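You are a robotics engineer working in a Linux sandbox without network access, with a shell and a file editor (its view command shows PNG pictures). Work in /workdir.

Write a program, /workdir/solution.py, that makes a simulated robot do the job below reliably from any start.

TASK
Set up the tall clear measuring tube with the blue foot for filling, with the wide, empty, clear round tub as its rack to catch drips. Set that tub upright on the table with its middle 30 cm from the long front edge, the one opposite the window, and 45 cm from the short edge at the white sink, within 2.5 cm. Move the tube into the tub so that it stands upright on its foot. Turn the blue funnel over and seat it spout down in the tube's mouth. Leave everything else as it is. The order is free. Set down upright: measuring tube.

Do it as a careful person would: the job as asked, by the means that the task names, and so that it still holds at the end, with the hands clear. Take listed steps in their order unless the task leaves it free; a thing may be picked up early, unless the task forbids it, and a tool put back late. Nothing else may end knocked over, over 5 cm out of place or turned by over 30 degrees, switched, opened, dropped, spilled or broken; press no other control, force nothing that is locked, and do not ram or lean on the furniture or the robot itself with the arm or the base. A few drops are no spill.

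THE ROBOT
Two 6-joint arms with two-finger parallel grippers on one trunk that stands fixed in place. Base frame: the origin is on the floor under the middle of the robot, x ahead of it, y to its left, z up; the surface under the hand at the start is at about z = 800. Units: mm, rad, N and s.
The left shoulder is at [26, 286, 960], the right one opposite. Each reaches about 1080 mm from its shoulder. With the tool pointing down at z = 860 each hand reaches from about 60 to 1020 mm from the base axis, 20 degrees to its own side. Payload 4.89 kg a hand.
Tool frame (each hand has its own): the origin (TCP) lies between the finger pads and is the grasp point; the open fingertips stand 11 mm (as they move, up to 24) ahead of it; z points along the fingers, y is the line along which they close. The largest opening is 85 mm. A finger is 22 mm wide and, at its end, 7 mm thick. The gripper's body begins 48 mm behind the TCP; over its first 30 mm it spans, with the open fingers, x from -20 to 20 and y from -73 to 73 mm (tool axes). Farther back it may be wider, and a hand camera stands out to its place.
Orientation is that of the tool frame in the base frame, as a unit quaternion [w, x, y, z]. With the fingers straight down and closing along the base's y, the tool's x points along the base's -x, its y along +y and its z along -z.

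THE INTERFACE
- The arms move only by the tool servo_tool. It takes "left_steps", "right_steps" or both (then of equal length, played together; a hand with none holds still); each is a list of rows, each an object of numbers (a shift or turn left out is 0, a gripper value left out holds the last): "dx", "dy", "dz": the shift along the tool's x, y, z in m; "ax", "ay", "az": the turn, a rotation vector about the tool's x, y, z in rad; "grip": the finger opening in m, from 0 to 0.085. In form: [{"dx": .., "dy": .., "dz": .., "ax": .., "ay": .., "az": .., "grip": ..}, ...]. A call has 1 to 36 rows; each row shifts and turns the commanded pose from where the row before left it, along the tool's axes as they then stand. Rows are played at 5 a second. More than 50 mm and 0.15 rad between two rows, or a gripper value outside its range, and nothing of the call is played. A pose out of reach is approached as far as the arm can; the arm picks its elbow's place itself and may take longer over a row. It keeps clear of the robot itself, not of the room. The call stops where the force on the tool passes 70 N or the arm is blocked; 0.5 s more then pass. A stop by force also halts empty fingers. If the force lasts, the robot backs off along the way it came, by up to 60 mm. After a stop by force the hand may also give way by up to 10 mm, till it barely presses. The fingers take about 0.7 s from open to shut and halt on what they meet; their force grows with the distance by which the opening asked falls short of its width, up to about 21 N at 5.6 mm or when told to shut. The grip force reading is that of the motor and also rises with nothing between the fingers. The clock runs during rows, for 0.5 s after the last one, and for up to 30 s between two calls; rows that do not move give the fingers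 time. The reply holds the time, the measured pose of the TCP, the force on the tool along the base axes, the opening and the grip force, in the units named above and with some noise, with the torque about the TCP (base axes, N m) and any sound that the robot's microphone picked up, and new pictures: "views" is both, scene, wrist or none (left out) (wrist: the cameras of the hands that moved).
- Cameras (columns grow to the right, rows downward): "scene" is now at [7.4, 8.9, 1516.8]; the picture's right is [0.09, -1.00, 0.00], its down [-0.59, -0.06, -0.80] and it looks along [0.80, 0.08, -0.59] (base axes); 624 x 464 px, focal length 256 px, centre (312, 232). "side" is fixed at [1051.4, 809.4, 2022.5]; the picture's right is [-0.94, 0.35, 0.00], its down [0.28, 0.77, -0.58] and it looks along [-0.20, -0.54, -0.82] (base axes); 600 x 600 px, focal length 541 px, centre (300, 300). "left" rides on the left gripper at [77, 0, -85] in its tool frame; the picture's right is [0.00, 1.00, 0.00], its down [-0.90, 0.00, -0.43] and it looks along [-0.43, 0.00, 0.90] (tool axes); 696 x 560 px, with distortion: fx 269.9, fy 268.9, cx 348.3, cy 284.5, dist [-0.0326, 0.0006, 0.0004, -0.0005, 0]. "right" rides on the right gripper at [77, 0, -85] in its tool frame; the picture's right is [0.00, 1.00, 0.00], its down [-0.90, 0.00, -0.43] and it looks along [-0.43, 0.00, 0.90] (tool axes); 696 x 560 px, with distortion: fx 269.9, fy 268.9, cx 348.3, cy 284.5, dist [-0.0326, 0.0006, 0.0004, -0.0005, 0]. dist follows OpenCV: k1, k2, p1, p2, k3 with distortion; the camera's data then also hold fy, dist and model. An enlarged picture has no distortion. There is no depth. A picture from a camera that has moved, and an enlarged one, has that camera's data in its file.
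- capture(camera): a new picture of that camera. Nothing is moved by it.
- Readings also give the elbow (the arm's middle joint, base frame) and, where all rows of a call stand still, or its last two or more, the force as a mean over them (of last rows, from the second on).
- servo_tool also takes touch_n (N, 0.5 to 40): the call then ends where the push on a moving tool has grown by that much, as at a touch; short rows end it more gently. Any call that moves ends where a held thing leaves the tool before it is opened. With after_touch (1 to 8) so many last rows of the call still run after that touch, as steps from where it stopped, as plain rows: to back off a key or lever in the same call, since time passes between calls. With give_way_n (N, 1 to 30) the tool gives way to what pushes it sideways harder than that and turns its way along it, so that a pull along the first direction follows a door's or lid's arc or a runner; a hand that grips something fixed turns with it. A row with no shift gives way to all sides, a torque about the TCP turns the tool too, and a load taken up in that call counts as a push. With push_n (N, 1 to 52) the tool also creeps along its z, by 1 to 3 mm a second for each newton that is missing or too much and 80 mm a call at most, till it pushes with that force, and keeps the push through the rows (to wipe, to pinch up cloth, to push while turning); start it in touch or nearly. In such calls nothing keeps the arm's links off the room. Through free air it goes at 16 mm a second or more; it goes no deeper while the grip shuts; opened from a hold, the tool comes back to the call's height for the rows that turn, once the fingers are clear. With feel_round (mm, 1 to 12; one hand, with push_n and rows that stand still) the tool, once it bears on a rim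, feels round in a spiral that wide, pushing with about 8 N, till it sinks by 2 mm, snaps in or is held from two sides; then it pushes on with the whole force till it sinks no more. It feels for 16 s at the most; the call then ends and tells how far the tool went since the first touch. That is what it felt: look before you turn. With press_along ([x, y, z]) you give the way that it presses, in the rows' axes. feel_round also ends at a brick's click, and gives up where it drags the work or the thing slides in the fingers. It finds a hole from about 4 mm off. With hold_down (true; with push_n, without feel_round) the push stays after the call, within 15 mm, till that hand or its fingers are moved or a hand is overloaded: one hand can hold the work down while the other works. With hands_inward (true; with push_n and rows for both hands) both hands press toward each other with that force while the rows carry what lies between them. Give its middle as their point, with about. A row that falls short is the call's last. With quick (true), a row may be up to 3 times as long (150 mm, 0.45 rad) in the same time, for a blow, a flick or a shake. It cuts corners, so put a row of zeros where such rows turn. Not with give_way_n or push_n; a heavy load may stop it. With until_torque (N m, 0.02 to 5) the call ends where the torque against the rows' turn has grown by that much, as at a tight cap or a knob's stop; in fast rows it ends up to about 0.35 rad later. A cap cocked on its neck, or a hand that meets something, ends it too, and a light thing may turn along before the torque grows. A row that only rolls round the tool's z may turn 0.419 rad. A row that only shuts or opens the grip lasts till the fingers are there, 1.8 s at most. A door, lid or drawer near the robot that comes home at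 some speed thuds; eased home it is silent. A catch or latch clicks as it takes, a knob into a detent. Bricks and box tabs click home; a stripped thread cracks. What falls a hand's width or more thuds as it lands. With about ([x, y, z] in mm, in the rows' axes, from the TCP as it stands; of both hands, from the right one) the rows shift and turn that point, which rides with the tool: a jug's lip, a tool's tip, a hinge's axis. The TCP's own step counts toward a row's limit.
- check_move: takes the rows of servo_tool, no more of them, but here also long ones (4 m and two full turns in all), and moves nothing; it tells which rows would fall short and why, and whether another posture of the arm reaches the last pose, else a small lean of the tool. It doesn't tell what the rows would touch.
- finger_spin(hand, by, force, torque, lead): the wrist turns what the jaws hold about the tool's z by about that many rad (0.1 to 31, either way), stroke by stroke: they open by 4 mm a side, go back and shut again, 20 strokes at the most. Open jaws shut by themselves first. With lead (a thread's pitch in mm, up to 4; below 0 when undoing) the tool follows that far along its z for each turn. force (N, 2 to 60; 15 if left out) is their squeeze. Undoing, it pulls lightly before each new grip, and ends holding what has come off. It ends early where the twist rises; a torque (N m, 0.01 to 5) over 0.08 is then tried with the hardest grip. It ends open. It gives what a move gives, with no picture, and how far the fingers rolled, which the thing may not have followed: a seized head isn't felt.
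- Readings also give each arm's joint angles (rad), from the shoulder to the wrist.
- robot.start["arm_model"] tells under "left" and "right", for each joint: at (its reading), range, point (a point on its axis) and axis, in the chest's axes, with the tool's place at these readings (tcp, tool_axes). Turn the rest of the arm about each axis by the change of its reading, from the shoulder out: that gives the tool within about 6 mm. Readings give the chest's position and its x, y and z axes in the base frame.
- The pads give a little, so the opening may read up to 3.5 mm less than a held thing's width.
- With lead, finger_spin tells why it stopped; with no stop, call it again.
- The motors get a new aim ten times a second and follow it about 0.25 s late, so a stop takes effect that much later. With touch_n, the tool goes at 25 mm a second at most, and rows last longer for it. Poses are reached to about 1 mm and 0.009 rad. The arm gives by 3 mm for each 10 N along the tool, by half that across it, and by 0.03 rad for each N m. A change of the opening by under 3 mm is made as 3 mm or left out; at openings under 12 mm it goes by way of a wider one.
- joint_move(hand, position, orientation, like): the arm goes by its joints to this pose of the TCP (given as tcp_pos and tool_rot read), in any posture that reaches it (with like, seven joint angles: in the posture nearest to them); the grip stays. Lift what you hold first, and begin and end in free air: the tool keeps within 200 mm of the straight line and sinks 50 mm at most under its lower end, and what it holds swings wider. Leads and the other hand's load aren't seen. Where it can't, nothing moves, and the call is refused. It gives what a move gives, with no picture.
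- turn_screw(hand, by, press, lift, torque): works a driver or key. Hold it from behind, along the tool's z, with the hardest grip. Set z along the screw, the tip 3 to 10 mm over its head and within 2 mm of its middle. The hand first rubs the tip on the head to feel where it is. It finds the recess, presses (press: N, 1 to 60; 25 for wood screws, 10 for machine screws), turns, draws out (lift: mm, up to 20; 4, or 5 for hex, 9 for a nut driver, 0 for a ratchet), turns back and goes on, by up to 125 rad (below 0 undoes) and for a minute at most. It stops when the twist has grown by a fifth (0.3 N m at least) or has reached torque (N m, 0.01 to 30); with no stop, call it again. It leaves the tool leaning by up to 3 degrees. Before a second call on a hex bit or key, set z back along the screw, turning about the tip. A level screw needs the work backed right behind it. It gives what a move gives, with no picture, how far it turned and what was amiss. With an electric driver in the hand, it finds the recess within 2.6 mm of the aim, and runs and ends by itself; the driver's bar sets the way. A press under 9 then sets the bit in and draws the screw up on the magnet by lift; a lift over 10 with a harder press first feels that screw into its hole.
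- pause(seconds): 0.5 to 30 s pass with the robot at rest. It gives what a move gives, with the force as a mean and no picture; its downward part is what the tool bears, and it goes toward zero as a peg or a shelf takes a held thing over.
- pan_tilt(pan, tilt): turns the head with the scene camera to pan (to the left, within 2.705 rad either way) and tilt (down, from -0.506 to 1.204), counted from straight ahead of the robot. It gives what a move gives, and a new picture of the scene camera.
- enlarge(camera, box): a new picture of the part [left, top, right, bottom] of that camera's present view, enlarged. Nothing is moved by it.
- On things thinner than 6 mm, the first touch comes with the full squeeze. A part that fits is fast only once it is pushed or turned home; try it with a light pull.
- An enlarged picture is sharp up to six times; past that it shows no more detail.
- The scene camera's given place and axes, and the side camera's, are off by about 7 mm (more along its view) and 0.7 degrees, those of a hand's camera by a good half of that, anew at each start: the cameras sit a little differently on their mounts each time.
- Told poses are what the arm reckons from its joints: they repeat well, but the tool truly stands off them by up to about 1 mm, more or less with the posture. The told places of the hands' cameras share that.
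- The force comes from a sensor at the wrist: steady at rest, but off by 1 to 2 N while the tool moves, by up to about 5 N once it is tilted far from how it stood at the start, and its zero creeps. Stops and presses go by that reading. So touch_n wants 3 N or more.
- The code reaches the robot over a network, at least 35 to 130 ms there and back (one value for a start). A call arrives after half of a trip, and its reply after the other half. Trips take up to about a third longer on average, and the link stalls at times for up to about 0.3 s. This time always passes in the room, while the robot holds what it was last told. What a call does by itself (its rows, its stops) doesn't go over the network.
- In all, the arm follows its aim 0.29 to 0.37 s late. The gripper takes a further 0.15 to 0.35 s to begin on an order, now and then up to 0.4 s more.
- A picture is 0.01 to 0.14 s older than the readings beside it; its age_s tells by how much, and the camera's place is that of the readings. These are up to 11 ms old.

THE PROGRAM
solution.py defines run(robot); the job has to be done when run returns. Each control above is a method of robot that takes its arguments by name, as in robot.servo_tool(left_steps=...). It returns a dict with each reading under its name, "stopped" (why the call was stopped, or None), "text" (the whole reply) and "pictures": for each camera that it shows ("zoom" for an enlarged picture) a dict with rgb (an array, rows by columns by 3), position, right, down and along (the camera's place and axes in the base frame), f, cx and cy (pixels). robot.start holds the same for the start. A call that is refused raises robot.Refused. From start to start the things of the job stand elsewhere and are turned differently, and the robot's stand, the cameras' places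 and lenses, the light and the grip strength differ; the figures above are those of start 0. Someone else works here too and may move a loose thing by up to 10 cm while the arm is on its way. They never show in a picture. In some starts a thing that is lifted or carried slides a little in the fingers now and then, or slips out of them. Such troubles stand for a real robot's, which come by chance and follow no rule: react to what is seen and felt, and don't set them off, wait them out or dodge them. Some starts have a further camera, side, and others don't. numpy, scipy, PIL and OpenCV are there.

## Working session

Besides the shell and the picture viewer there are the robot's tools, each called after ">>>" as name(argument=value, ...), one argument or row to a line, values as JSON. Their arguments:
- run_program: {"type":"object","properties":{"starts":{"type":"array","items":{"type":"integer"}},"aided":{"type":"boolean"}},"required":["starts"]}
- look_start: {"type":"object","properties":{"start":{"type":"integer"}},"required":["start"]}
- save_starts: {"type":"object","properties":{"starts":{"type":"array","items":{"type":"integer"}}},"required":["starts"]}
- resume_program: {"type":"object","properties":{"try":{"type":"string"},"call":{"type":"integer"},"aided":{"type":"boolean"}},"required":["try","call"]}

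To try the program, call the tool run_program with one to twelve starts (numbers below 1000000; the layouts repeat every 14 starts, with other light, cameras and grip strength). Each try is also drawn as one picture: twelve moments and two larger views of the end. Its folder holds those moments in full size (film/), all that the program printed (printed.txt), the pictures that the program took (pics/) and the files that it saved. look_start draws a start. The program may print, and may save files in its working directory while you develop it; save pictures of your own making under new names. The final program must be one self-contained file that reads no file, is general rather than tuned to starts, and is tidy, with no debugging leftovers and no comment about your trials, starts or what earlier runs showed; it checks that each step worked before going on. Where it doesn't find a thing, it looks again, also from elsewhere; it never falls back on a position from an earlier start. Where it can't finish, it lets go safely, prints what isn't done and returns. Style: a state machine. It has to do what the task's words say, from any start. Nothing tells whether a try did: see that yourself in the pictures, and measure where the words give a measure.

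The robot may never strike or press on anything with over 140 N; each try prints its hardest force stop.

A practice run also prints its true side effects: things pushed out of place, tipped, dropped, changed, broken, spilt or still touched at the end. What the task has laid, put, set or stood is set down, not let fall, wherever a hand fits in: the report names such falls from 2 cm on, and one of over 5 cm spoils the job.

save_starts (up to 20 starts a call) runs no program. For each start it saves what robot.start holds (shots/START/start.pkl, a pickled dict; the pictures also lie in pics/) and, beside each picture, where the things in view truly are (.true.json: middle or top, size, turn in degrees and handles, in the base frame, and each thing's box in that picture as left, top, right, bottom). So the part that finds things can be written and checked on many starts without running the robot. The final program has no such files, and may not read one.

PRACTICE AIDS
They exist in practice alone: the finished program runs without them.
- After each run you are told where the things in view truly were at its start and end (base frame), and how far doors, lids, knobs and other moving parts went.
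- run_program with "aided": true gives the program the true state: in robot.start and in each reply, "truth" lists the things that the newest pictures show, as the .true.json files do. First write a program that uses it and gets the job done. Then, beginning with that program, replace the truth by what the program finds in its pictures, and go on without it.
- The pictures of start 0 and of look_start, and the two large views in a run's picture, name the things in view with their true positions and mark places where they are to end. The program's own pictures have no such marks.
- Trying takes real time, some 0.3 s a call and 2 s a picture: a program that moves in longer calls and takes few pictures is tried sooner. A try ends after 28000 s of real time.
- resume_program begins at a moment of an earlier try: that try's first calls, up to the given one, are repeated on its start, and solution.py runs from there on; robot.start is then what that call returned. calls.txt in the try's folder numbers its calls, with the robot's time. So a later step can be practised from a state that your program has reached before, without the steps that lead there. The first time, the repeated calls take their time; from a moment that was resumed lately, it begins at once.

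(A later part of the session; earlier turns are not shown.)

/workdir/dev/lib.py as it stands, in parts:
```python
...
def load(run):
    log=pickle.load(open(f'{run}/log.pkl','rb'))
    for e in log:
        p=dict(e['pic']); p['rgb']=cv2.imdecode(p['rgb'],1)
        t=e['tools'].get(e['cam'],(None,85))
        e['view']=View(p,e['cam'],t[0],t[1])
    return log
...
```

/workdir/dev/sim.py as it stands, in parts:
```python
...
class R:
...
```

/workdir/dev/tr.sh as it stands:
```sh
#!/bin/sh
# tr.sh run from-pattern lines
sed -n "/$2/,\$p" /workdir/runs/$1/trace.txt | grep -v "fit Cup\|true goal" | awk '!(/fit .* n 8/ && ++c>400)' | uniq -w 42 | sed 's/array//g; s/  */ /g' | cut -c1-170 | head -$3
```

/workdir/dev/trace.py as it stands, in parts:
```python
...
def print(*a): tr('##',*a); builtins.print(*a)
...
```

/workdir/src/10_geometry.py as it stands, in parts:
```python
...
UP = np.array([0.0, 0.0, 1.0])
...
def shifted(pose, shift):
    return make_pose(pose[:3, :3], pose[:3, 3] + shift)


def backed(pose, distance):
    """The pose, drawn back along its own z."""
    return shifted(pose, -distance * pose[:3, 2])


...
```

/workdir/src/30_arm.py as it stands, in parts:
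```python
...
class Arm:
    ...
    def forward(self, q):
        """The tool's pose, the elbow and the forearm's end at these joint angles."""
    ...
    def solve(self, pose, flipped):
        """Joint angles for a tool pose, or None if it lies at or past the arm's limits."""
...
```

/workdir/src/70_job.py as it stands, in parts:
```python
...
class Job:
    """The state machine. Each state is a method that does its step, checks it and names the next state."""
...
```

>>> run_program(
  starts=[3001,3002,3003,3004,3005,3006,3007,3008,3009,3010,3011,3012],
  aided=true,
)

```text
start 3001: the program ran to its end; ended at 197 s after 113 calls; force stops 0; side effects: none; picture: runs/022_start3001/film.png
truly, at the start (base frame, mm): clean dye tub middle [917.0, 293.0, 846.0], turned 148.0 degrees; mixing area top [1068.0, -163.0, 800.0], turned -135.0 degrees; measuring cylinder middle [533.0, -256.0, 925.0], turned -6.0 degrees; funnel middle [688.0, 56.0, 862.0], turned 101.0 degrees
truly, at the end (base frame, mm): clean dye tub middle [774.0, -123.0, 846.0], turned 164.0 degrees; mixing area top [1068.0, -163.0, 800.0], turned -135.0 degrees; measuring cylinder middle [773.0, -125.0, 929.0], turned 11.0 degrees; funnel middle [771.0, -115.0, 1060.0], turned 102.0 degrees
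truly, parts that move: kitchen scale tare button slides from 0 (shut) to 2 (open) mm: -0 at the start, -0 to -0 on the way, -0 at the end; kettle lid turns from 0 (shut) to 82 (open) degrees: -0 at the start, -0 to -0 on the way, -0 at the end; plant sprayer trigger turns from 0 (shut) to 20 (open) degrees: -0 at the start, -0 to -0 on the way, -0 at the end
Done: the tub is at its place, with the tube in it and the funnel seated.

start 3002: the program ran to its end; ended at 197 s after 113 calls; force stops 0; side effects: none; picture: runs/022_start3002/film.png
truly, at the start (base frame, mm): clean dye tub middle [929.0, 252.0, 846.0], turned -110.0 degrees; mixing area top [1068.0, -92.0, 800.0], turned -135.0 degrees; measuring cylinder middle [479.0, -210.0, 925.0], turned 54.0 degrees; funnel middle [682.0, 191.0, 862.0], turned -132.0 degrees
truly, at the end (base frame, mm): clean dye tub middle [778.0, -53.0, 846.0], turned -140.0 degrees; mixing area top [1068.0, -92.0, 800.0], turned -135.0 degrees; measuring cylinder middle [779.0, -53.0, 929.0], turned 86.0 degrees; funnel middle [789.0, -55.0, 1061.0], turned -5.0 degrees
truly, parts that move: kitchen scale tare button slides from 0 (shut) to 2 (open) mm: -0 at the start, -0 to -0 on the way, -0 at the end; kettle lid turns from 0 (shut) to 82 (open) degrees: -0 at the start, -0 to -0 on the way, -0 at the end; plant sprayer trigger turns from 0 (shut) to 20 (open) degrees: -0 at the start, -0 to -0 on the way, -0 at the end
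Done: the tub is at its place, with the tube in it and the funnel seated.

start 3003: the program ran to its end; ended at 413 s after 217 calls; force stops 0; side effects: none; picture: runs/022_start3003/film.png
truly, at the start (base frame, mm): clean dye tub middle [1079.0, 290.0, 846.0], turned 32.0 degrees; mixing area top [1174.0, -127.0, 800.0], turned -135.0 degrees; measuring cylinder middle [568.0, -245.0, 925.0], turned 159.0 degrees; funnel middle [916.0, 151.0, 862.0], turned -141.0 degrees
truly, at the end (base frame, mm): clean dye tub middle [884.0, -87.0, 846.0], turned 7.0 degrees; mixing area top [1174.0, -127.0, 800.0], turned -135.0 degrees; measuring cylinder middle [884.0, -87.0, 929.0], turned 179.0 degrees; funnel middle [890.0, -80.0, 1061.0], turned 48.0 degrees
truly, parts that move: kettle lid turns from 0 (shut) to 82 (open) degrees: -0 at the start, -0 to -0 on the way, -0 at the end; kitchen scale tare button slides from 0 (shut) to 2 (open) mm: -0 at the start, -0 to -0 on the way, -0 at the end; plant sprayer trigger turns from 0 (shut) to 20 (open) degrees: -0 at the start, -0 to -0 on the way, -0 at the end
lift: the left arm stopped: stopped in row 7 (left hand): the held thing left the tool; the commanded pose is now the measured one
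lift: the funnel has slid, and too little of its spout is free
Done: the tub is at its place, with the tube in it and the funnel seated.

start 3004: the program ran to its end; ended at 198 s after 113 calls; force stops 0; side effects: none; picture: runs/022_start3004/film.png
truly, at the start (base frame, mm): clean dye tub middle [996.0, 282.0, 846.0], turned -165.0 degrees; mixing area top [1068.0, -163.0, 800.0], turned -135.0 degrees; measuring cylinder middle [575.0, -104.0, 925.0], turned 51.0 degrees; funnel middle [627.0, 59.0, 862.0], turned -66.0 degrees
truly, at the end (base frame, mm): clean dye tub middle [778.0, -119.0, 846.0], turned 139.0 degrees; mixing area top [1068.0, -163.0, 800.0], turned -135.0 degrees; measuring cylinder middle [777.0, -119.0, 929.0], turned 55.0 degrees; funnel middle [779.0, -129.0, 1061.0], turned -78.0 degrees
truly, parts that move: kitchen scale tare button slides from 0 (shut) to 2 (open) mm: -0 at the start, -0 to -0 on the way, -0 at the end; kettle lid turns from 0 (shut) to 82 (open) degrees: -0 at the start, -0 to -0 on the way, -0 at the end; plant sprayer trigger turns from 0 (shut) to 20 (open) degrees: -0 at the start, -0 to -0 on the way, -0 at the end
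Done: the tub is at its place, with the tube in it and the funnel seated.

start 3005: the program ran to its end; ended at 202 s after 116 calls; force stops 0; side effects: none; picture: runs/022_start3005/film.png
truly, at the start (base frame, mm): clean dye tub middle [870.0, 330.0, 846.0], turned -162.0 degrees; mixing area top [1068.0, -92.0, 800.0], turned -135.0 degrees; measuring cylinder middle [555.0, -203.0, 925.0], turned -139.0 degrees; funnel middle [660.0, 167.0, 862.0], turned -120.0 degrees
truly, at the end (base frame, mm): clean dye tub middle [780.0, -49.0, 846.0], turned -169.0 degrees; mixing area top [1068.0, -92.0, 800.0], turned -135.0 degrees; measuring cylinder middle [781.0, -49.0, 929.0], turned -117.0 degrees; funnel middle [791.0, -51.0, 1062.0], turned -9.0 degrees
truly, parts that move: kitchen scale tare button slides from 0 (shut) to 2 (open) mm: -0 at the start, -0 to -0 on the way, -0 at the end; kettle lid turns from 0 (shut) to 82 (open) degrees: -0 at the start, -0 to -0 on the way, -0 at the end; plant sprayer trigger turns from 0 (shut) to 20 (open) degrees: -0 at the start, -0 to -0 on the way, -0 at the end
Done: the tub is at its place, with the tube in it and the funnel seated.

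start 3006: the program ran to its end; ended at 290 s after 158 calls; force stops 0; side effects: none; picture: runs/022_start3006/film.png
truly, at the start (base frame, mm): clean dye tub middle [779.0, -8.0, 846.0], turned 4.0 degrees; mixing area top [1032.0, -127.0, 800.0], turned -135.0 degrees; measuring cylinder middle [542.0, -109.0, 925.0], turned -38.0 degrees; funnel middle [590.0, 85.0, 862.0], turned 56.0 degrees
truly, at the end (base frame, mm): clean dye tub middle [742.0, -89.0, 846.0], turned -25.0 degrees; mixing area top [1032.0, -127.0, 800.0], turned -135.0 degrees; measuring cylinder middle [740.0, -89.0, 929.0], turned -39.0 degrees; funnel middle [732.0, -83.0, 1060.0], turned 141.0 degrees
truly, parts that move: kitchen scale tare button slides from 0 (shut) to 2 (open) mm: -0 at the start, -0 to -0 on the way, -0 at the end; kettle lid turns from 0 (shut) to 82 (open) degrees: -0 at the start, -0 to -0 on the way, -0 at the end; plant sprayer trigger turns from 0 (shut) to 20 (open) degrees: -0 at the start, -0 to -0 on the way, -0 at the end
approach: the funnel is not seen where it should be
seat: the left arm stopped: stopped in row 8 (left hand): the arm was blocked; the commanded pose is now the measured one
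Done: the tub is at its place, with the tube in it and the funnel seated.

start 3007: the program ran to its end; ended at 291 s after 162 calls; force stops 0; side effects: none; picture: runs/022_start3007/film.png
truly, at the start (base frame, mm): clean dye tub middle [1067.0, 418.0, 846.0], turned 69.0 degrees; mixing area top [1138.0, -92.0, 800.0], turned -135.0 degrees; measuring cylinder middle [675.0, 6.0, 925.0], turned -171.0 degrees; funnel middle [823.0, 235.0, 862.0], turned -41.0 degrees
truly, at the end (base frame, mm): clean dye tub middle [847.0, -50.0, 846.0], turned -5.0 degrees; mixing area top [1138.0, -92.0, 800.0], turned -135.0 degrees; measuring cylinder middle [845.0, -50.0, 929.0], turned -172.0 degrees; funnel middle [855.0, -54.0, 1061.0], turned -19.0 degrees
truly, parts that move: kettle lid turns from 0 (shut) to 82 (open) degrees: -0 at the start, -0 to -0 on the way, -0 at the end; kitchen scale tare button slides from 0 (shut) to 2 (open) mm: -0 at the start, -0 to -0 on the way, -0 at the end; plant sprayer trigger turns from 0 (shut) to 20 (open) degrees: -0 at the start, -0 to -0 on the way, -0 at the end
approach: the funnel is not seen where it should be
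Done: the tub is at its place, with the tube in it and the funnel seated.

start 3008: the program ran to its end; ended at 218 s after 116 calls; force stops 0; side effects: none; picture: runs/022_start3008/film.png
truly, at the start (base frame, mm): clean dye tub middle [1018.0, 318.0, 846.0], turned -75.0 degrees; mixing area top [1103.0, -127.0, 800.0], turned -135.0 degrees; measuring cylinder middle [511.0, -239.0, 925.0], turned -158.0 degrees; funnel middle [744.0, 164.0, 862.0], turned -148.0 degrees
truly, at the end (base frame, mm): clean dye tub middle [814.0, -86.0, 846.0], turned -111.0 degrees; mixing area top [1103.0, -127.0, 800.0], turned -135.0 degrees; measuring cylinder middle [815.0, -86.0, 929.0], turned -140.0 degrees; funnel middle [818.0, -77.0, 1060.0], turned 72.0 degrees
truly, parts that move: kitchen scale tare button slides from 0 (shut) to 2 (open) mm: -0 at the start, -0 to -0 on the way, -0 at the end; kettle lid turns from 0 (shut) to 82 (open) degrees: -0 at the start, -0 to -0 on the way, -0 at the end; plant sprayer trigger turns from 0 (shut) to 20 (open) degrees: -0 at the start, -0 to -0 on the way, -0 at the end
Done: the tub is at its place, with the tube in it and the funnel seated.

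start 3009: the program ran to its end; ended at 196 s after 114 calls; force stops 0; side effects: none; picture: runs/022_start3009/film.png
truly, at the start (base frame, mm): clean dye tub middle [938.0, 337.0, 846.0], turned -150.0 degrees; mixing area top [1032.0, -127.0, 800.0], turned -135.0 degrees; measuring cylinder middle [476.0, -161.0, 925.0], turned -101.0 degrees; funnel middle [648.0, 84.0, 862.0], turned 87.0 degrees
truly, at the end (base frame, mm): clean dye tub middle [741.0, -89.0, 846.0], turned 164.0 degrees; mixing area top [1032.0, -127.0, 800.0], turned -135.0 degrees; measuring cylinder middle [742.0, -89.0, 929.0], turned -86.0 degrees; funnel middle [735.0, -82.0, 1060.0], turned 131.0 degrees
truly, parts that move: kitchen scale tare button slides from 0 (shut) to 2 (open) mm: -0 at the start, -0 to -0 on the way, -0 at the end; kettle lid turns from 0 (shut) to 82 (open) degrees: -0 at the start, -0 to -0 on the way, -0 at the end; plant sprayer trigger turns from 0 (shut) to 20 (open) degrees: -0 at the start, -0 to -0 on the way, -0 at the end
Done: the tub is at its place, with the tube in it and the funnel seated.

start 3010: the program ran to its end; ended at 209 s after 119 calls; force stops 0; side effects: none; picture: runs/022_start3010/film.png
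truly, at the start (base frame, mm): clean dye tub middle [797.0, 207.0, 846.0], turned -139.0 degrees; mixing area top [1103.0, -127.0, 800.0], turned -135.0 degrees; measuring cylinder middle [574.0, -164.0, 925.0], turned -106.0 degrees; funnel middle [649.0, 55.0, 862.0], turned -22.0 degrees
truly, at the end (base frame, mm): clean dye tub middle [810.0, -88.0, 846.0], turned -86.0 degrees; mixing area top [1103.0, -127.0, 800.0], turned -135.0 degrees; measuring cylinder middle [808.0, -89.0, 929.0], turned -86.0 degrees; funnel middle [801.0, -96.0, 1060.0], turned -140.0 degrees
truly, parts that move: kitchen scale tare button slides from 0 (shut) to 2 (open) mm: -0 at the start, -0 to -0 on the way, -0 at the end; kettle lid turns from 0 (shut) to 82 (open) degrees: -0 at the start, -0 to -0 on the way, -0 at the end; plant sprayer trigger turns from 0 (shut) to 20 (open) degrees: -0 at the start, -0 to -0 on the way, -0 at the end
aim: the tub has turned in the hand
Done: the tub is at its place, with the tube in it and the funnel seated.

start 3011: the program ran to its end; ended at 199 s after 116 calls; force stops 0; side effects: none; picture: runs/022_start3011/film.png
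truly, at the start (base frame, mm): clean dye tub middle [833.0, 187.0, 846.0], turned 138.0 degrees; mixing area top [1103.0, -127.0, 800.0], turned -135.0 degrees; measuring cylinder middle [519.0, -122.0, 925.0], turned 46.0 degrees; funnel middle [682.0, 53.0, 862.0], turned 40.0 degrees
truly, at the end (base frame, mm): clean dye tub middle [811.0, -89.0, 846.0], turned 160.0 degrees; mixing area top [1103.0, -127.0, 800.0], turned -135.0 degrees; measuring cylinder middle [810.0, -90.0, 929.0], turned 55.0 degrees; funnel middle [800.0, -89.0, 1060.0], turned 174.0 degrees
truly, parts that move: kitchen scale tare button slides from 0 (shut) to 2 (open) mm: -0 at the start, -0 to -0 on the way, -0 at the end; kettle lid turns from 0 (shut) to 82 (open) degrees: -0 at the start, -0 to -0 on the way, -0 at the end; plant sprayer trigger turns from 0 (shut) to 20 (open) degrees: -0 at the start, -0 to -0 on the way, -0 at the end
Done: the tub is at its place, with the tube in it and the funnel seated.

start 3012: the program ran to its end; ended at 250 s after 141 calls; force stops 0; side effects: none; picture: runs/022_start3012/film.png
truly, at the start (base frame, mm): clean dye tub middle [1016.0, 296.0, 846.0], turned -129.0 degrees; mixing area top [1103.0, -127.0, 800.0], turned -135.0 degrees; measuring cylinder middle [441.0, -192.0, 925.0], turned 26.0 degrees; funnel middle [662.0, 36.0, 862.0], turned -176.0 degrees
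truly, at the end (base frame, mm): clean dye tub middle [816.0, -87.0, 846.0], turned -179.0 degrees; mixing area top [1103.0, -127.0, 800.0], turned -135.0 degrees; measuring cylinder middle [816.0, -85.0, 929.0], turned 50.0 degrees; funnel middle [818.0, -76.0, 1060.0], turned 79.0 degrees
truly, parts that move: kitchen scale tare button slides from 0 (shut) to 2 (open) mm: -0 at the start, -0 to -0 on the way, -0 at the end; kettle lid turns from 0 (shut) to 82 (open) degrees: -0 at the start, -0 to -0 on the way, -0 at the end; plant sprayer trigger turns from 0 (shut) to 20 (open) degrees: -0 at the start, -0 to -0 on the way, -0 at the end
approach: the funnel is not seen where it should be
Done: the tub is at its place, with the tube in it and the funnel seated.
```

```bash
cd /workdir && echo 3006; tac runs/022_start3006/trace.txt | sed '/^grip_funnel/q' | tac | grep -v "fit Cup\|true goal" | uniq -w 42 | sed 's/array//g; s/  */ /g' | cut -c1-230 | head -36; echo 3010; dev/tr.sh 022_start3010 grip_tub 28 | cut -c1-150; echo 3003; grep -B6 -A6 "## lift" runs/022_start3003/trace.txt | cut -c1-150
```

```text
3006
grip_funnel call 116 t 201.9 ('left', False, 63.8)
 truth funnel [576.0, 5.0, 863.0] yaw 58.0 tilt 0 [800.0, 925.0]
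lift_funnel call 117 t 204.5 ('left', False, 18.2)
 truth funnel [575.0, 5.0, 920.0] yaw 60.0 tilt 2 [856.0, 985.0]
 held Funnel pic 46 n 1 q 1.00 seen 11 lead [573.6 1.1 983.8] d [ 2.7 3.7 -10.6] turn 6.6
carry_funnel call 119 t 206.7 ('left', False, 17.1)
 truth funnel [708.0, -66.0, 1291.0] yaw 136.0 tilt 177 [1224.0, 1357.0]
 truth funnel [734.0, -82.0, 1168.0] yaw 136.0 tilt 177 [1102.0, 1234.0]
aim_funnel call 121 t 218.7 ('left', False, 16.7)
 truth funnel [734.0, -82.0, 1168.0] yaw 136.0 tilt 177 [1102.0, 1235.0]
 held Funnel pic 48 n 2 q 0.99 seen 91 lead [ 739.9 -86.8 1106. ] d [-1.4 1.4 3. ] turn 3.1
 fit Tube pic 48 n 1 q 0.76 seen 125 pos [740. -89.2 804. ] d [-1.3 -1.1 0. ] tilt 0.0
 truth funnel [734.0, -82.0, 1142.0] yaw 136.0 tilt 177 [1076.0, 1209.0]
 held Funnel pic 50 n 2 q 0.98 seen 95 lead [ 739.6 -86.8 1080.2] d [-1.3 1. 3.3] turn 3.1
 fit Tube pic 50 n 1 q 0.74 seen 110 pos [739.1 -89.6 804. ] d [-2.2 -1.5 0. ] tilt 0.0
 truth funnel [735.0, -82.0, 1142.0] yaw 136.0 tilt 177 [1076.0, 1209.0]
seat_funnel call 128 t 226.1 ('left', False, 16.7)
 truth funnel [734.0, -82.0, 1140.0] yaw 136.0 tilt 177 [1074.0, 1207.0]
 truth funnel [734.0, -82.0, 1109.0] yaw 136.0 tilt 177 [1043.0, 1176.0]
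 truth funnel [727.0, -78.0, 1072.0] yaw 138.0 tilt 169 [995.0, 1148.0]
 truth funnel [732.0, -83.0, 1060.0] yaw 141.0 tilt 177 [994.0, 1126.0]
 stopped: stopped in row 8 (left hand): the arm was blocked; the commanded pose is now the measured one [3.3, 0.0, 0.9] [-0.3, 0.7, -0.2]
## seat: the left arm stopped: stopped in row 8 (left hand): the arm was blocked; the commanded pose is now the measured one
recover_funnel call 134 t 243.1 ('left', False, 72.6)
survey_funnel call 138 t 250.0 None
 fit Tub pic 58 n 8 q 0.98 seen 684 pos [742.9 -87.7 800. ] d [-2.1 -2.2 0. ] tilt 0.0
 fit Tube pic 58 n 8 q 0.80 seen 780 pos [741.8 -88.8 800. ] d [ 3.9 -3.3 0. ] tilt 0.0
 fit Tube pic 58 n 8 q 0.81 seen 775 pos [741.7 -88.6 804. ] d [-0.1 0.2 0. ] tilt 0.0
 fit Funnel pic 58 n 8 q 0.76 seen 284 pos [ 737.8 -86.1 1122.5] d [-3.9 2.5 5.5] tilt 176.7
 poses [('tub', ([742.9, -87.7, 800. ]), 0), ('tube', ([741.7, -88.6, 804. ]), 0), ('funnel', ([ 737.8, -86.1, 1122.5]), 177)] goal [741.4 -89. 800. ] cups 1
choose_funnel call 158 t 290.4 None
## Done: the tub is at its place, with the tube in it and the funnel seated.
END t 290.4 cpu 18.318895211
3010
grip_tub call 31 t 56.0 ('left', False, 44.3)
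 truth tub [796.0, 209.0, 846.0] yaw -139.0 tilt 0 [800.0, 892.0]
lift_tub call 32 t 58.2 ('left', False, 12.1)
 truth tub [795.0, 215.0, 905.0] yaw -140.0 tilt 8 [846.0, 965.0]
 held Tub pic 13 n 1 q 0.94 seen 86 lead [793.8 222.6 860.4] d [-2.2 13.6 -8.6] turn 7.7
carry_tub call 34 t 60.3 ('left', False, 14.3)
 truth tub [805.0, -70.0, 863.0] yaw -139.0 tilt 25 [778.0, 948.0]
aim_tub call 35 t 63.9 ('left', False, 14.3)
 truth tub [805.0, -70.0, 863.0] yaw -139.0 tilt 25 [779.0, 948.0]
 held Tub pic 15 n 2 q 0.94 seen 192 lead [801.4 -52. 818.7] d [ -9.1 36. -41.6] turn 24.6
## aim: the tub has turned in the hand
carry_tub call 40 t 71.5 ('left', False, 14.3)
 truth tub [811.0, -88.0, 909.0] yaw -85.0 tilt 1 [862.0, 956.0]
aim_tub call 41 t 74.3 ('left', False, 14.3)
 held Tub pic 17 n 2 q 0.80 seen 171 lead [814.3 -86.3 860.6] d [ 2.3 1.2 -0.3] turn 1.1
 truth tub [810.0, -88.0, 862.0] yaw -86.0 tilt 4 [810.0, 915.0]
 held Tub pic 19 n 2 q 0.82 seen 175 lead [809.9 -86.8 813.5] d [-2.7 1.5 -6. ] turn 2.9
 truth tub [810.0, -88.0, 869.0] yaw -85.0 tilt 1 [821.0, 917.0]
put_tub call 48 t 82.5 ('left', False, 14.3)
 stopped: stopped in row 16 (left hand): the force on the tool changed by as much as was asked; the commanded pose now lies on the row's line, as far 
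 truth tub [810.0, -89.0, 847.0] yaw -85.0 tilt 1 [800.0, 894.0]
 truth tub [810.0, -88.0, 846.0] yaw -86.0 tilt 0 [800.0, 892.0]
inspect_tub call 51 t 90.5 ('left', False, 44.0)
 fit Tub pic 21 n 2 q 0.98 seen 242 pos [807.3 -88.4 800. ] d [-4.6 -0.4 0. ] tilt 0.0
 poses [('tub', ([807.3, -88.4, 800. ]), 0), ('tube', ([ 573.7, -164.5, 800. ]), 0), ('funnel', ([639.1, 59.8, 800. ]), 0)] goal [811.9 -88. 800. ] cu
choose_tub call 56 t 100.5 None
approach_tube call 56 t 100.5 None
 fit Tube pic 22 n 1 q 0.96 seen 132 pos [ 573.7 -163.1 800. ] d [0. 1.4 0. ] tilt 0.0
3003
     fit Funnel pic 43 n 1 q 0.99 seen 82 pos [921.1 156.9 800. ] d [ 0.8 -0.3  0. ] tilt 0.0
grip_funnel call 114 t 205.0 ('left', True, 64.5)
      truth funnel [915.0, 150.0, 862.0] yaw -141.0 tilt 0 [800.0, 925.0]
lift_funnel call 115 t 207.3 ('left', True, 18.3)
   stopped: stopped in row 7 (left hand): the held thing left the tool; the commanded pose is now the measured one [1.0, 0.3, -0.8] [-0.5, -0.4, 0.4]
      truth funnel [916.0, 150.0, 862.0] yaw -147.0 tilt 0 [800.0, 925.0]
## lift: the left arm stopped: stopped in row 7 (left hand): the held thing left the tool; the commanded pose is now the measured one
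recover_funnel call 116 t 209.3 ('left', True, 0.0)
survey_funnel call 120 t 218.0 None
     fit Cup pic 51 n 8 q 0.75 seen 420 pos [1112.2   37.6  800. ] d [-1.2  1.2  0. ] tilt 0.0
     fit Cup pic 51 n 8 q 0.58 seen 234 pos [1479.2  615.9  800. ] d [12.4  6.6  0. ] tilt 0.0
     fit Tub pic 51 n 8 q 0.94 seen 629 pos [883.8 -86.9 800. ] d [0.2 0.4 0. ] tilt 0.0
     fit Tub pic 51 n 8 q 0.55 seen 158 pos [1512.1   41.9  800. ] d [-7.8  8.9  0. ] tilt 0.0
--
     fit Funnel pic 56 n 1 q 0.99 seen 111 pos [921.8 154.9 800. ] d [0.7 0.3 0. ] tilt 0.0
grip_funnel call 153 t 280.1 ('left', True, 63.9)
      truth funnel [916.0, 150.0, 863.0] yaw -147.0 tilt 0 [800.0, 925.0]
lift_funnel call 154 t 282.6 ('left', True, 18.0)
      truth funnel [915.0, 150.0, 915.0] yaw -147.0 tilt 5 [846.0, 985.0]
     held Funnel pic 57 n 1 q 0.84 seen 23 lead [931.9 158.  964.2] d [ 11.4   3.5 -29.7] turn 21.5
## lift: the funnel has slid, and too little of its spout is free
recover_funnel call 156 t 284.8 ('left', True, 16.4)
      truth funnel [915.0, 150.0, 965.0] yaw -147.0 tilt 5 [895.0, 1034.0]
   stopped: stopped in row 23 (left hand): the force on the tool changed by as much as was asked; the commanded pose now lies on the row's line, as fa
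      truth funnel [913.0, 150.0, 867.0] yaw -146.0 tilt 1 [804.0, 931.0]
      truth funnel [914.0, 151.0, 862.0] yaw -148.0 tilt 0 [800.0, 925.0]
survey_funnel call 162 t 301.9 None
```

View /workdir/runs/022_start3006/film.png

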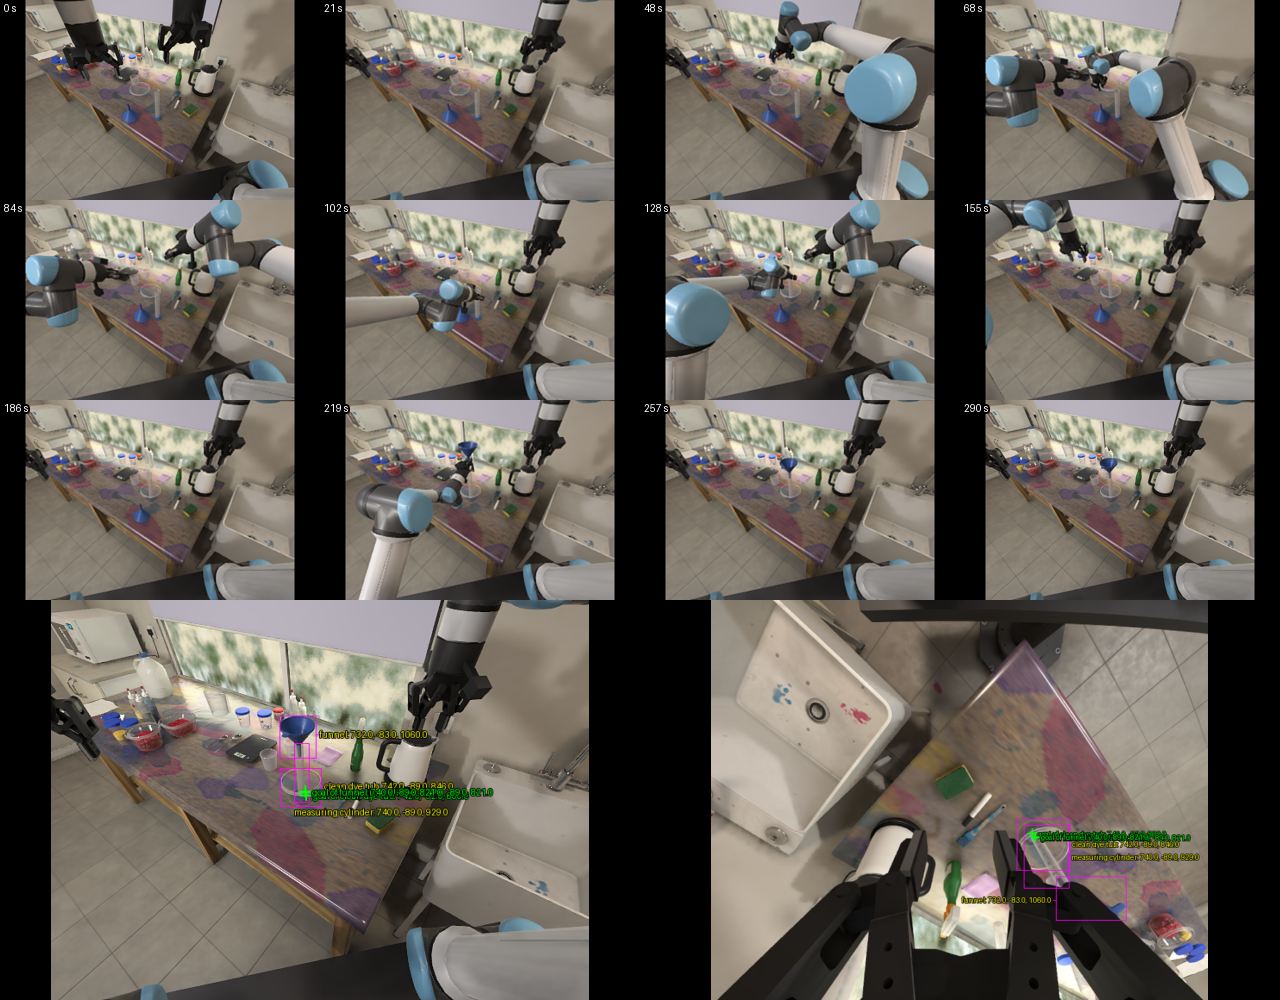

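```bash
cd /workdir && sed -n 128,140p runs/022_start3006/calls.txt; cat > dev/t32.py <<'E'
exec(open('dev/sim.py').read())
np.set_printoptions(precision=2)
j=Job(R()); a=j.arms[0]; print(a.limits.T, a.base, a.upper,a.fore,a.offset,a.wrist,a.hand)
for d in sorted(glob.glob('runs/02[12]_*')+glob.glob('runs/017_*')):
    log=pickle.load(open(d+'/log.pkl','rb')); e=[e for e in log if e['tag']=='aim_funnel'][-1]
    arm=[x for x in j.arms if x.name==e['holder']][0]; t=e['tools'][arm.name][0]; t=shifted(t,-64*UP)
    fl=open(d+'/trace.txt').read().split('seat_funnel')[-1].split('\n')[0].count('True')>0
    q=arm.solve(backed(t,115),fl); 
    if q is None: print(d,'None'); continue
    p,el,end=arm.forward(q); print(d[5:],arm.name[0],int(fl),q,el.round(),end.round(),t[:3,2])
E
python3 dev/t32.py
```

```text
128 226.1 s servo_tool
129 227.5 s servo_tool
130 230.9 s servo_tool
131 234.6 s servo_tool
132 239.0 s servo_tool
133 240.8 s servo_tool
134 243.1 s servo_tool
135 245.3 s pause
136 246.6 s servo_tool
137 248.0 s servo_tool
138 250.0 s servo_tool
139 254.6 s servo_tool
140 257.4 s servo_tool
[[-2.97 -1.66  0.03 -1.15 -2.97 -3.05]
 [ 2.97  1.95  2.86  4.76  2.97  3.05]] [ 60. 420. 960.] 425.0385271117738 391.98724469043634 133.9627055485958 100.00710287108289 242.06907251382273
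017_start42 l 0 [0.4  0.91 1.65 4.27 1.45 0.01] [ 370.  290. 1220.] [569. 206. 893.] [ 0.86 -0.49  0.14]
017_start43 l 0 [0.39 0.92 1.64 4.26 1.43 0.02] [ 372.  292. 1219.] [573. 209. 893.] [ 0.86 -0.5   0.14]
017_start44 l 0 [0.4  0.92 1.64 4.28 1.45 0.02] [ 372.  290. 1217.] [571. 206. 890.] [ 0.86 -0.49  0.15]
017_start45 l 0 [ 0.48  0.89  1.67  4.27  1.53 -0.  ] [ 353.  266. 1226.] [541. 167. 897.] [ 0.86 -0.5   0.13]
017_start46 l 0 [0.47 0.9  1.68 4.28 1.5  0.  ] [ 357.  271. 1225.] [545. 176. 895.] [ 0.85 -0.5   0.14]
017_start47 l 0 [0.48 0.9  1.67 4.27 1.54 0.  ] [ 354.  266. 1225.] [542. 167. 896.] [ 0.86 -0.49  0.13]
017_start48 l 0 [ 0.48  0.88  1.74  4.34  1.7  -0.02] [ 350.  268. 1232.] [523. 178. 892.] [ 0.93 -0.34  0.14]
017_start49 l 1 [ 0.26  0.76  1.53  1.1  -1.16 -2.98] [ 342.  344. 1269.] [ 627.  267. 1012.] [ 0.72 -0.61  0.34]
017_start50 l 0 [0.48 0.91 1.66 4.28 1.53 0.01] [ 357.  267. 1222.] [546. 169. 893.] [ 0.86 -0.49  0.14]
017_start51 l 0 [ 0.48  0.88  1.74  4.33  1.71 -0.01] [ 349.  268. 1232.] [522. 177. 892.] [ 0.93 -0.34  0.14]
017_start52 l 0 [0.45 0.85 1.82 4.38 1.5  0.01] [ 346.  281. 1241.] [506. 203. 892.] [ 0.86 -0.5   0.14]
017_start53 l 1 [ 0.05  0.66  1.48  0.82 -0.59 -2.92] [ 319.  407. 1297.] [ 650.  391. 1087.] [ 0.49 -0.86  0.14]
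021_start200 l 0 [0.47 0.91 1.65 4.27 1.51 0.  ] [ 359.  267. 1220.] [550. 168. 893.] [ 0.85 -0.5   0.14]
021_start201 l 0 [0.47 0.91 1.66 4.29 1.51 0.01] [ 360.  269. 1220.] [550. 173. 890.] [ 0.85 -0.5   0.15]
021_start202 l 0 [ 0.48  0.86  1.75  4.32  1.7  -0.02] [ 347.  271. 1236.] [521. 181. 897.] [ 0.93 -0.34  0.13]
021_start203 l 1 [ 0.26  0.75  1.54  1.1  -1.16 -2.99] [ 339.  346. 1272.] [ 624.  270. 1014.] [ 0.72 -0.61  0.34]
021_start204 l 1 [ 0.18  0.57  1.62  0.83 -0.73 -2.99] [ 285.  379. 1318.] [ 599.  321. 1090.] [ 0.5  -0.85  0.14]
021_start205 l 0 [ 0.48  0.86  1.76  4.33  1.7  -0.02] [ 347.  271. 1236.] [519. 181. 895.] [ 0.93 -0.34  0.13]
021_start206 l 0 [0.44 0.84 1.83 4.38 1.49 0.01] [ 346.  284. 1244.] [506. 208. 895.] [ 0.86 -0.5   0.13]
021_start207 l 1 [ 0.04  0.66  1.46  0.79 -0.58 -2.95] [ 320.  409. 1296.] [ 655.  395. 1091.] [ 0.49 -0.86  0.13]
021_start208 l 0 [0.38 0.91 1.65 4.28 1.43 0.02] [ 371.  294. 1221.] [570. 214. 892.] [ 0.85 -0.5   0.14]
021_start209 l 0 [0.44 0.85 1.81 4.37 1.49 0.01] [ 348.  284. 1242.] [512. 206. 894.] [ 0.86 -0.49  0.14]
021_start210 l 0 [0.39 0.92 1.64 4.28 1.43 0.02] [ 372.  293. 1219.] [572. 212. 891.] [ 0.85 -0.5   0.14]
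021_start211 l 0 [0.39 0.92 1.63 4.27 1.44 0.02] [ 372.  290. 1218.] [573. 207. 892.] [ 0.86 -0.5   0.14]
022_start3001 l 0 [ 0.48  0.9   1.68  4.29  1.52 -0.  ] [ 356.  266. 1224.] [541. 170. 893.] [ 0.85 -0.5   0.14]
022_start3002 l 0 [ 0.49  0.87  1.74  4.32  1.72 -0.01] [ 348.  268. 1234.] [522. 176. 895.] [ 0.93 -0.33  0.13]
022_start3003 l 1 [ 0.1   0.76  1.29  0.7  -0.64 -2.95] [ 350.  390. 1269.] [ 697.  355. 1091.] [ 0.5  -0.86  0.14]
022_start3004 l 0 [0.48 0.91 1.66 4.28 1.53 0.01] [ 358.  267. 1222.] [547. 169. 892.] [ 0.86 -0.49  0.14]
022_start3005 l 0 [ 0.47  0.88  1.74  4.34  1.69 -0.02] [ 351.  271. 1231.] [524. 182. 891.] [ 0.93 -0.34  0.14]
022_start3006 l 0 [0.45 0.95 1.74 4.52 1.5  0.02] [ 370.  269. 1208.] [523. 194. 855.] [ 0.84 -0.48  0.25]
022_start3007 l 1 [ 0.05  0.66  1.47  0.81 -0.58 -2.93] [ 319.  408. 1297.] [ 652.  391. 1090.] [ 0.49 -0.86  0.14]
022_start3008 l 1 [ 0.11  0.62  1.53  0.82 -0.65 -2.96] [ 306.  392. 1306.] [ 631.  355. 1090.] [ 0.49 -0.86  0.14]
022_start3009 l 0 [0.45 0.84 1.82 4.38 1.5  0.01] [ 346.  281. 1242.] [507. 203. 894.] [ 0.86 -0.5   0.14]
022_start3010 l 0 [0.4  0.91 1.65 4.28 1.44 0.01] [ 370.  289. 1220.] [568. 206. 892.] [ 0.86 -0.5   0.14]
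022_start3011 l 0 [0.39 0.91 1.64 4.26 1.44 0.02] [ 370.  291. 1220.] [572. 207. 895.] [ 0.85 -0.5   0.13]
022_start3012 l 1 [ 0.11  0.62  1.54  0.83 -0.64 -2.94] [ 307.  393. 1305.] [ 631.  357. 1087.] [ 0.49 -0.86  0.14]
```

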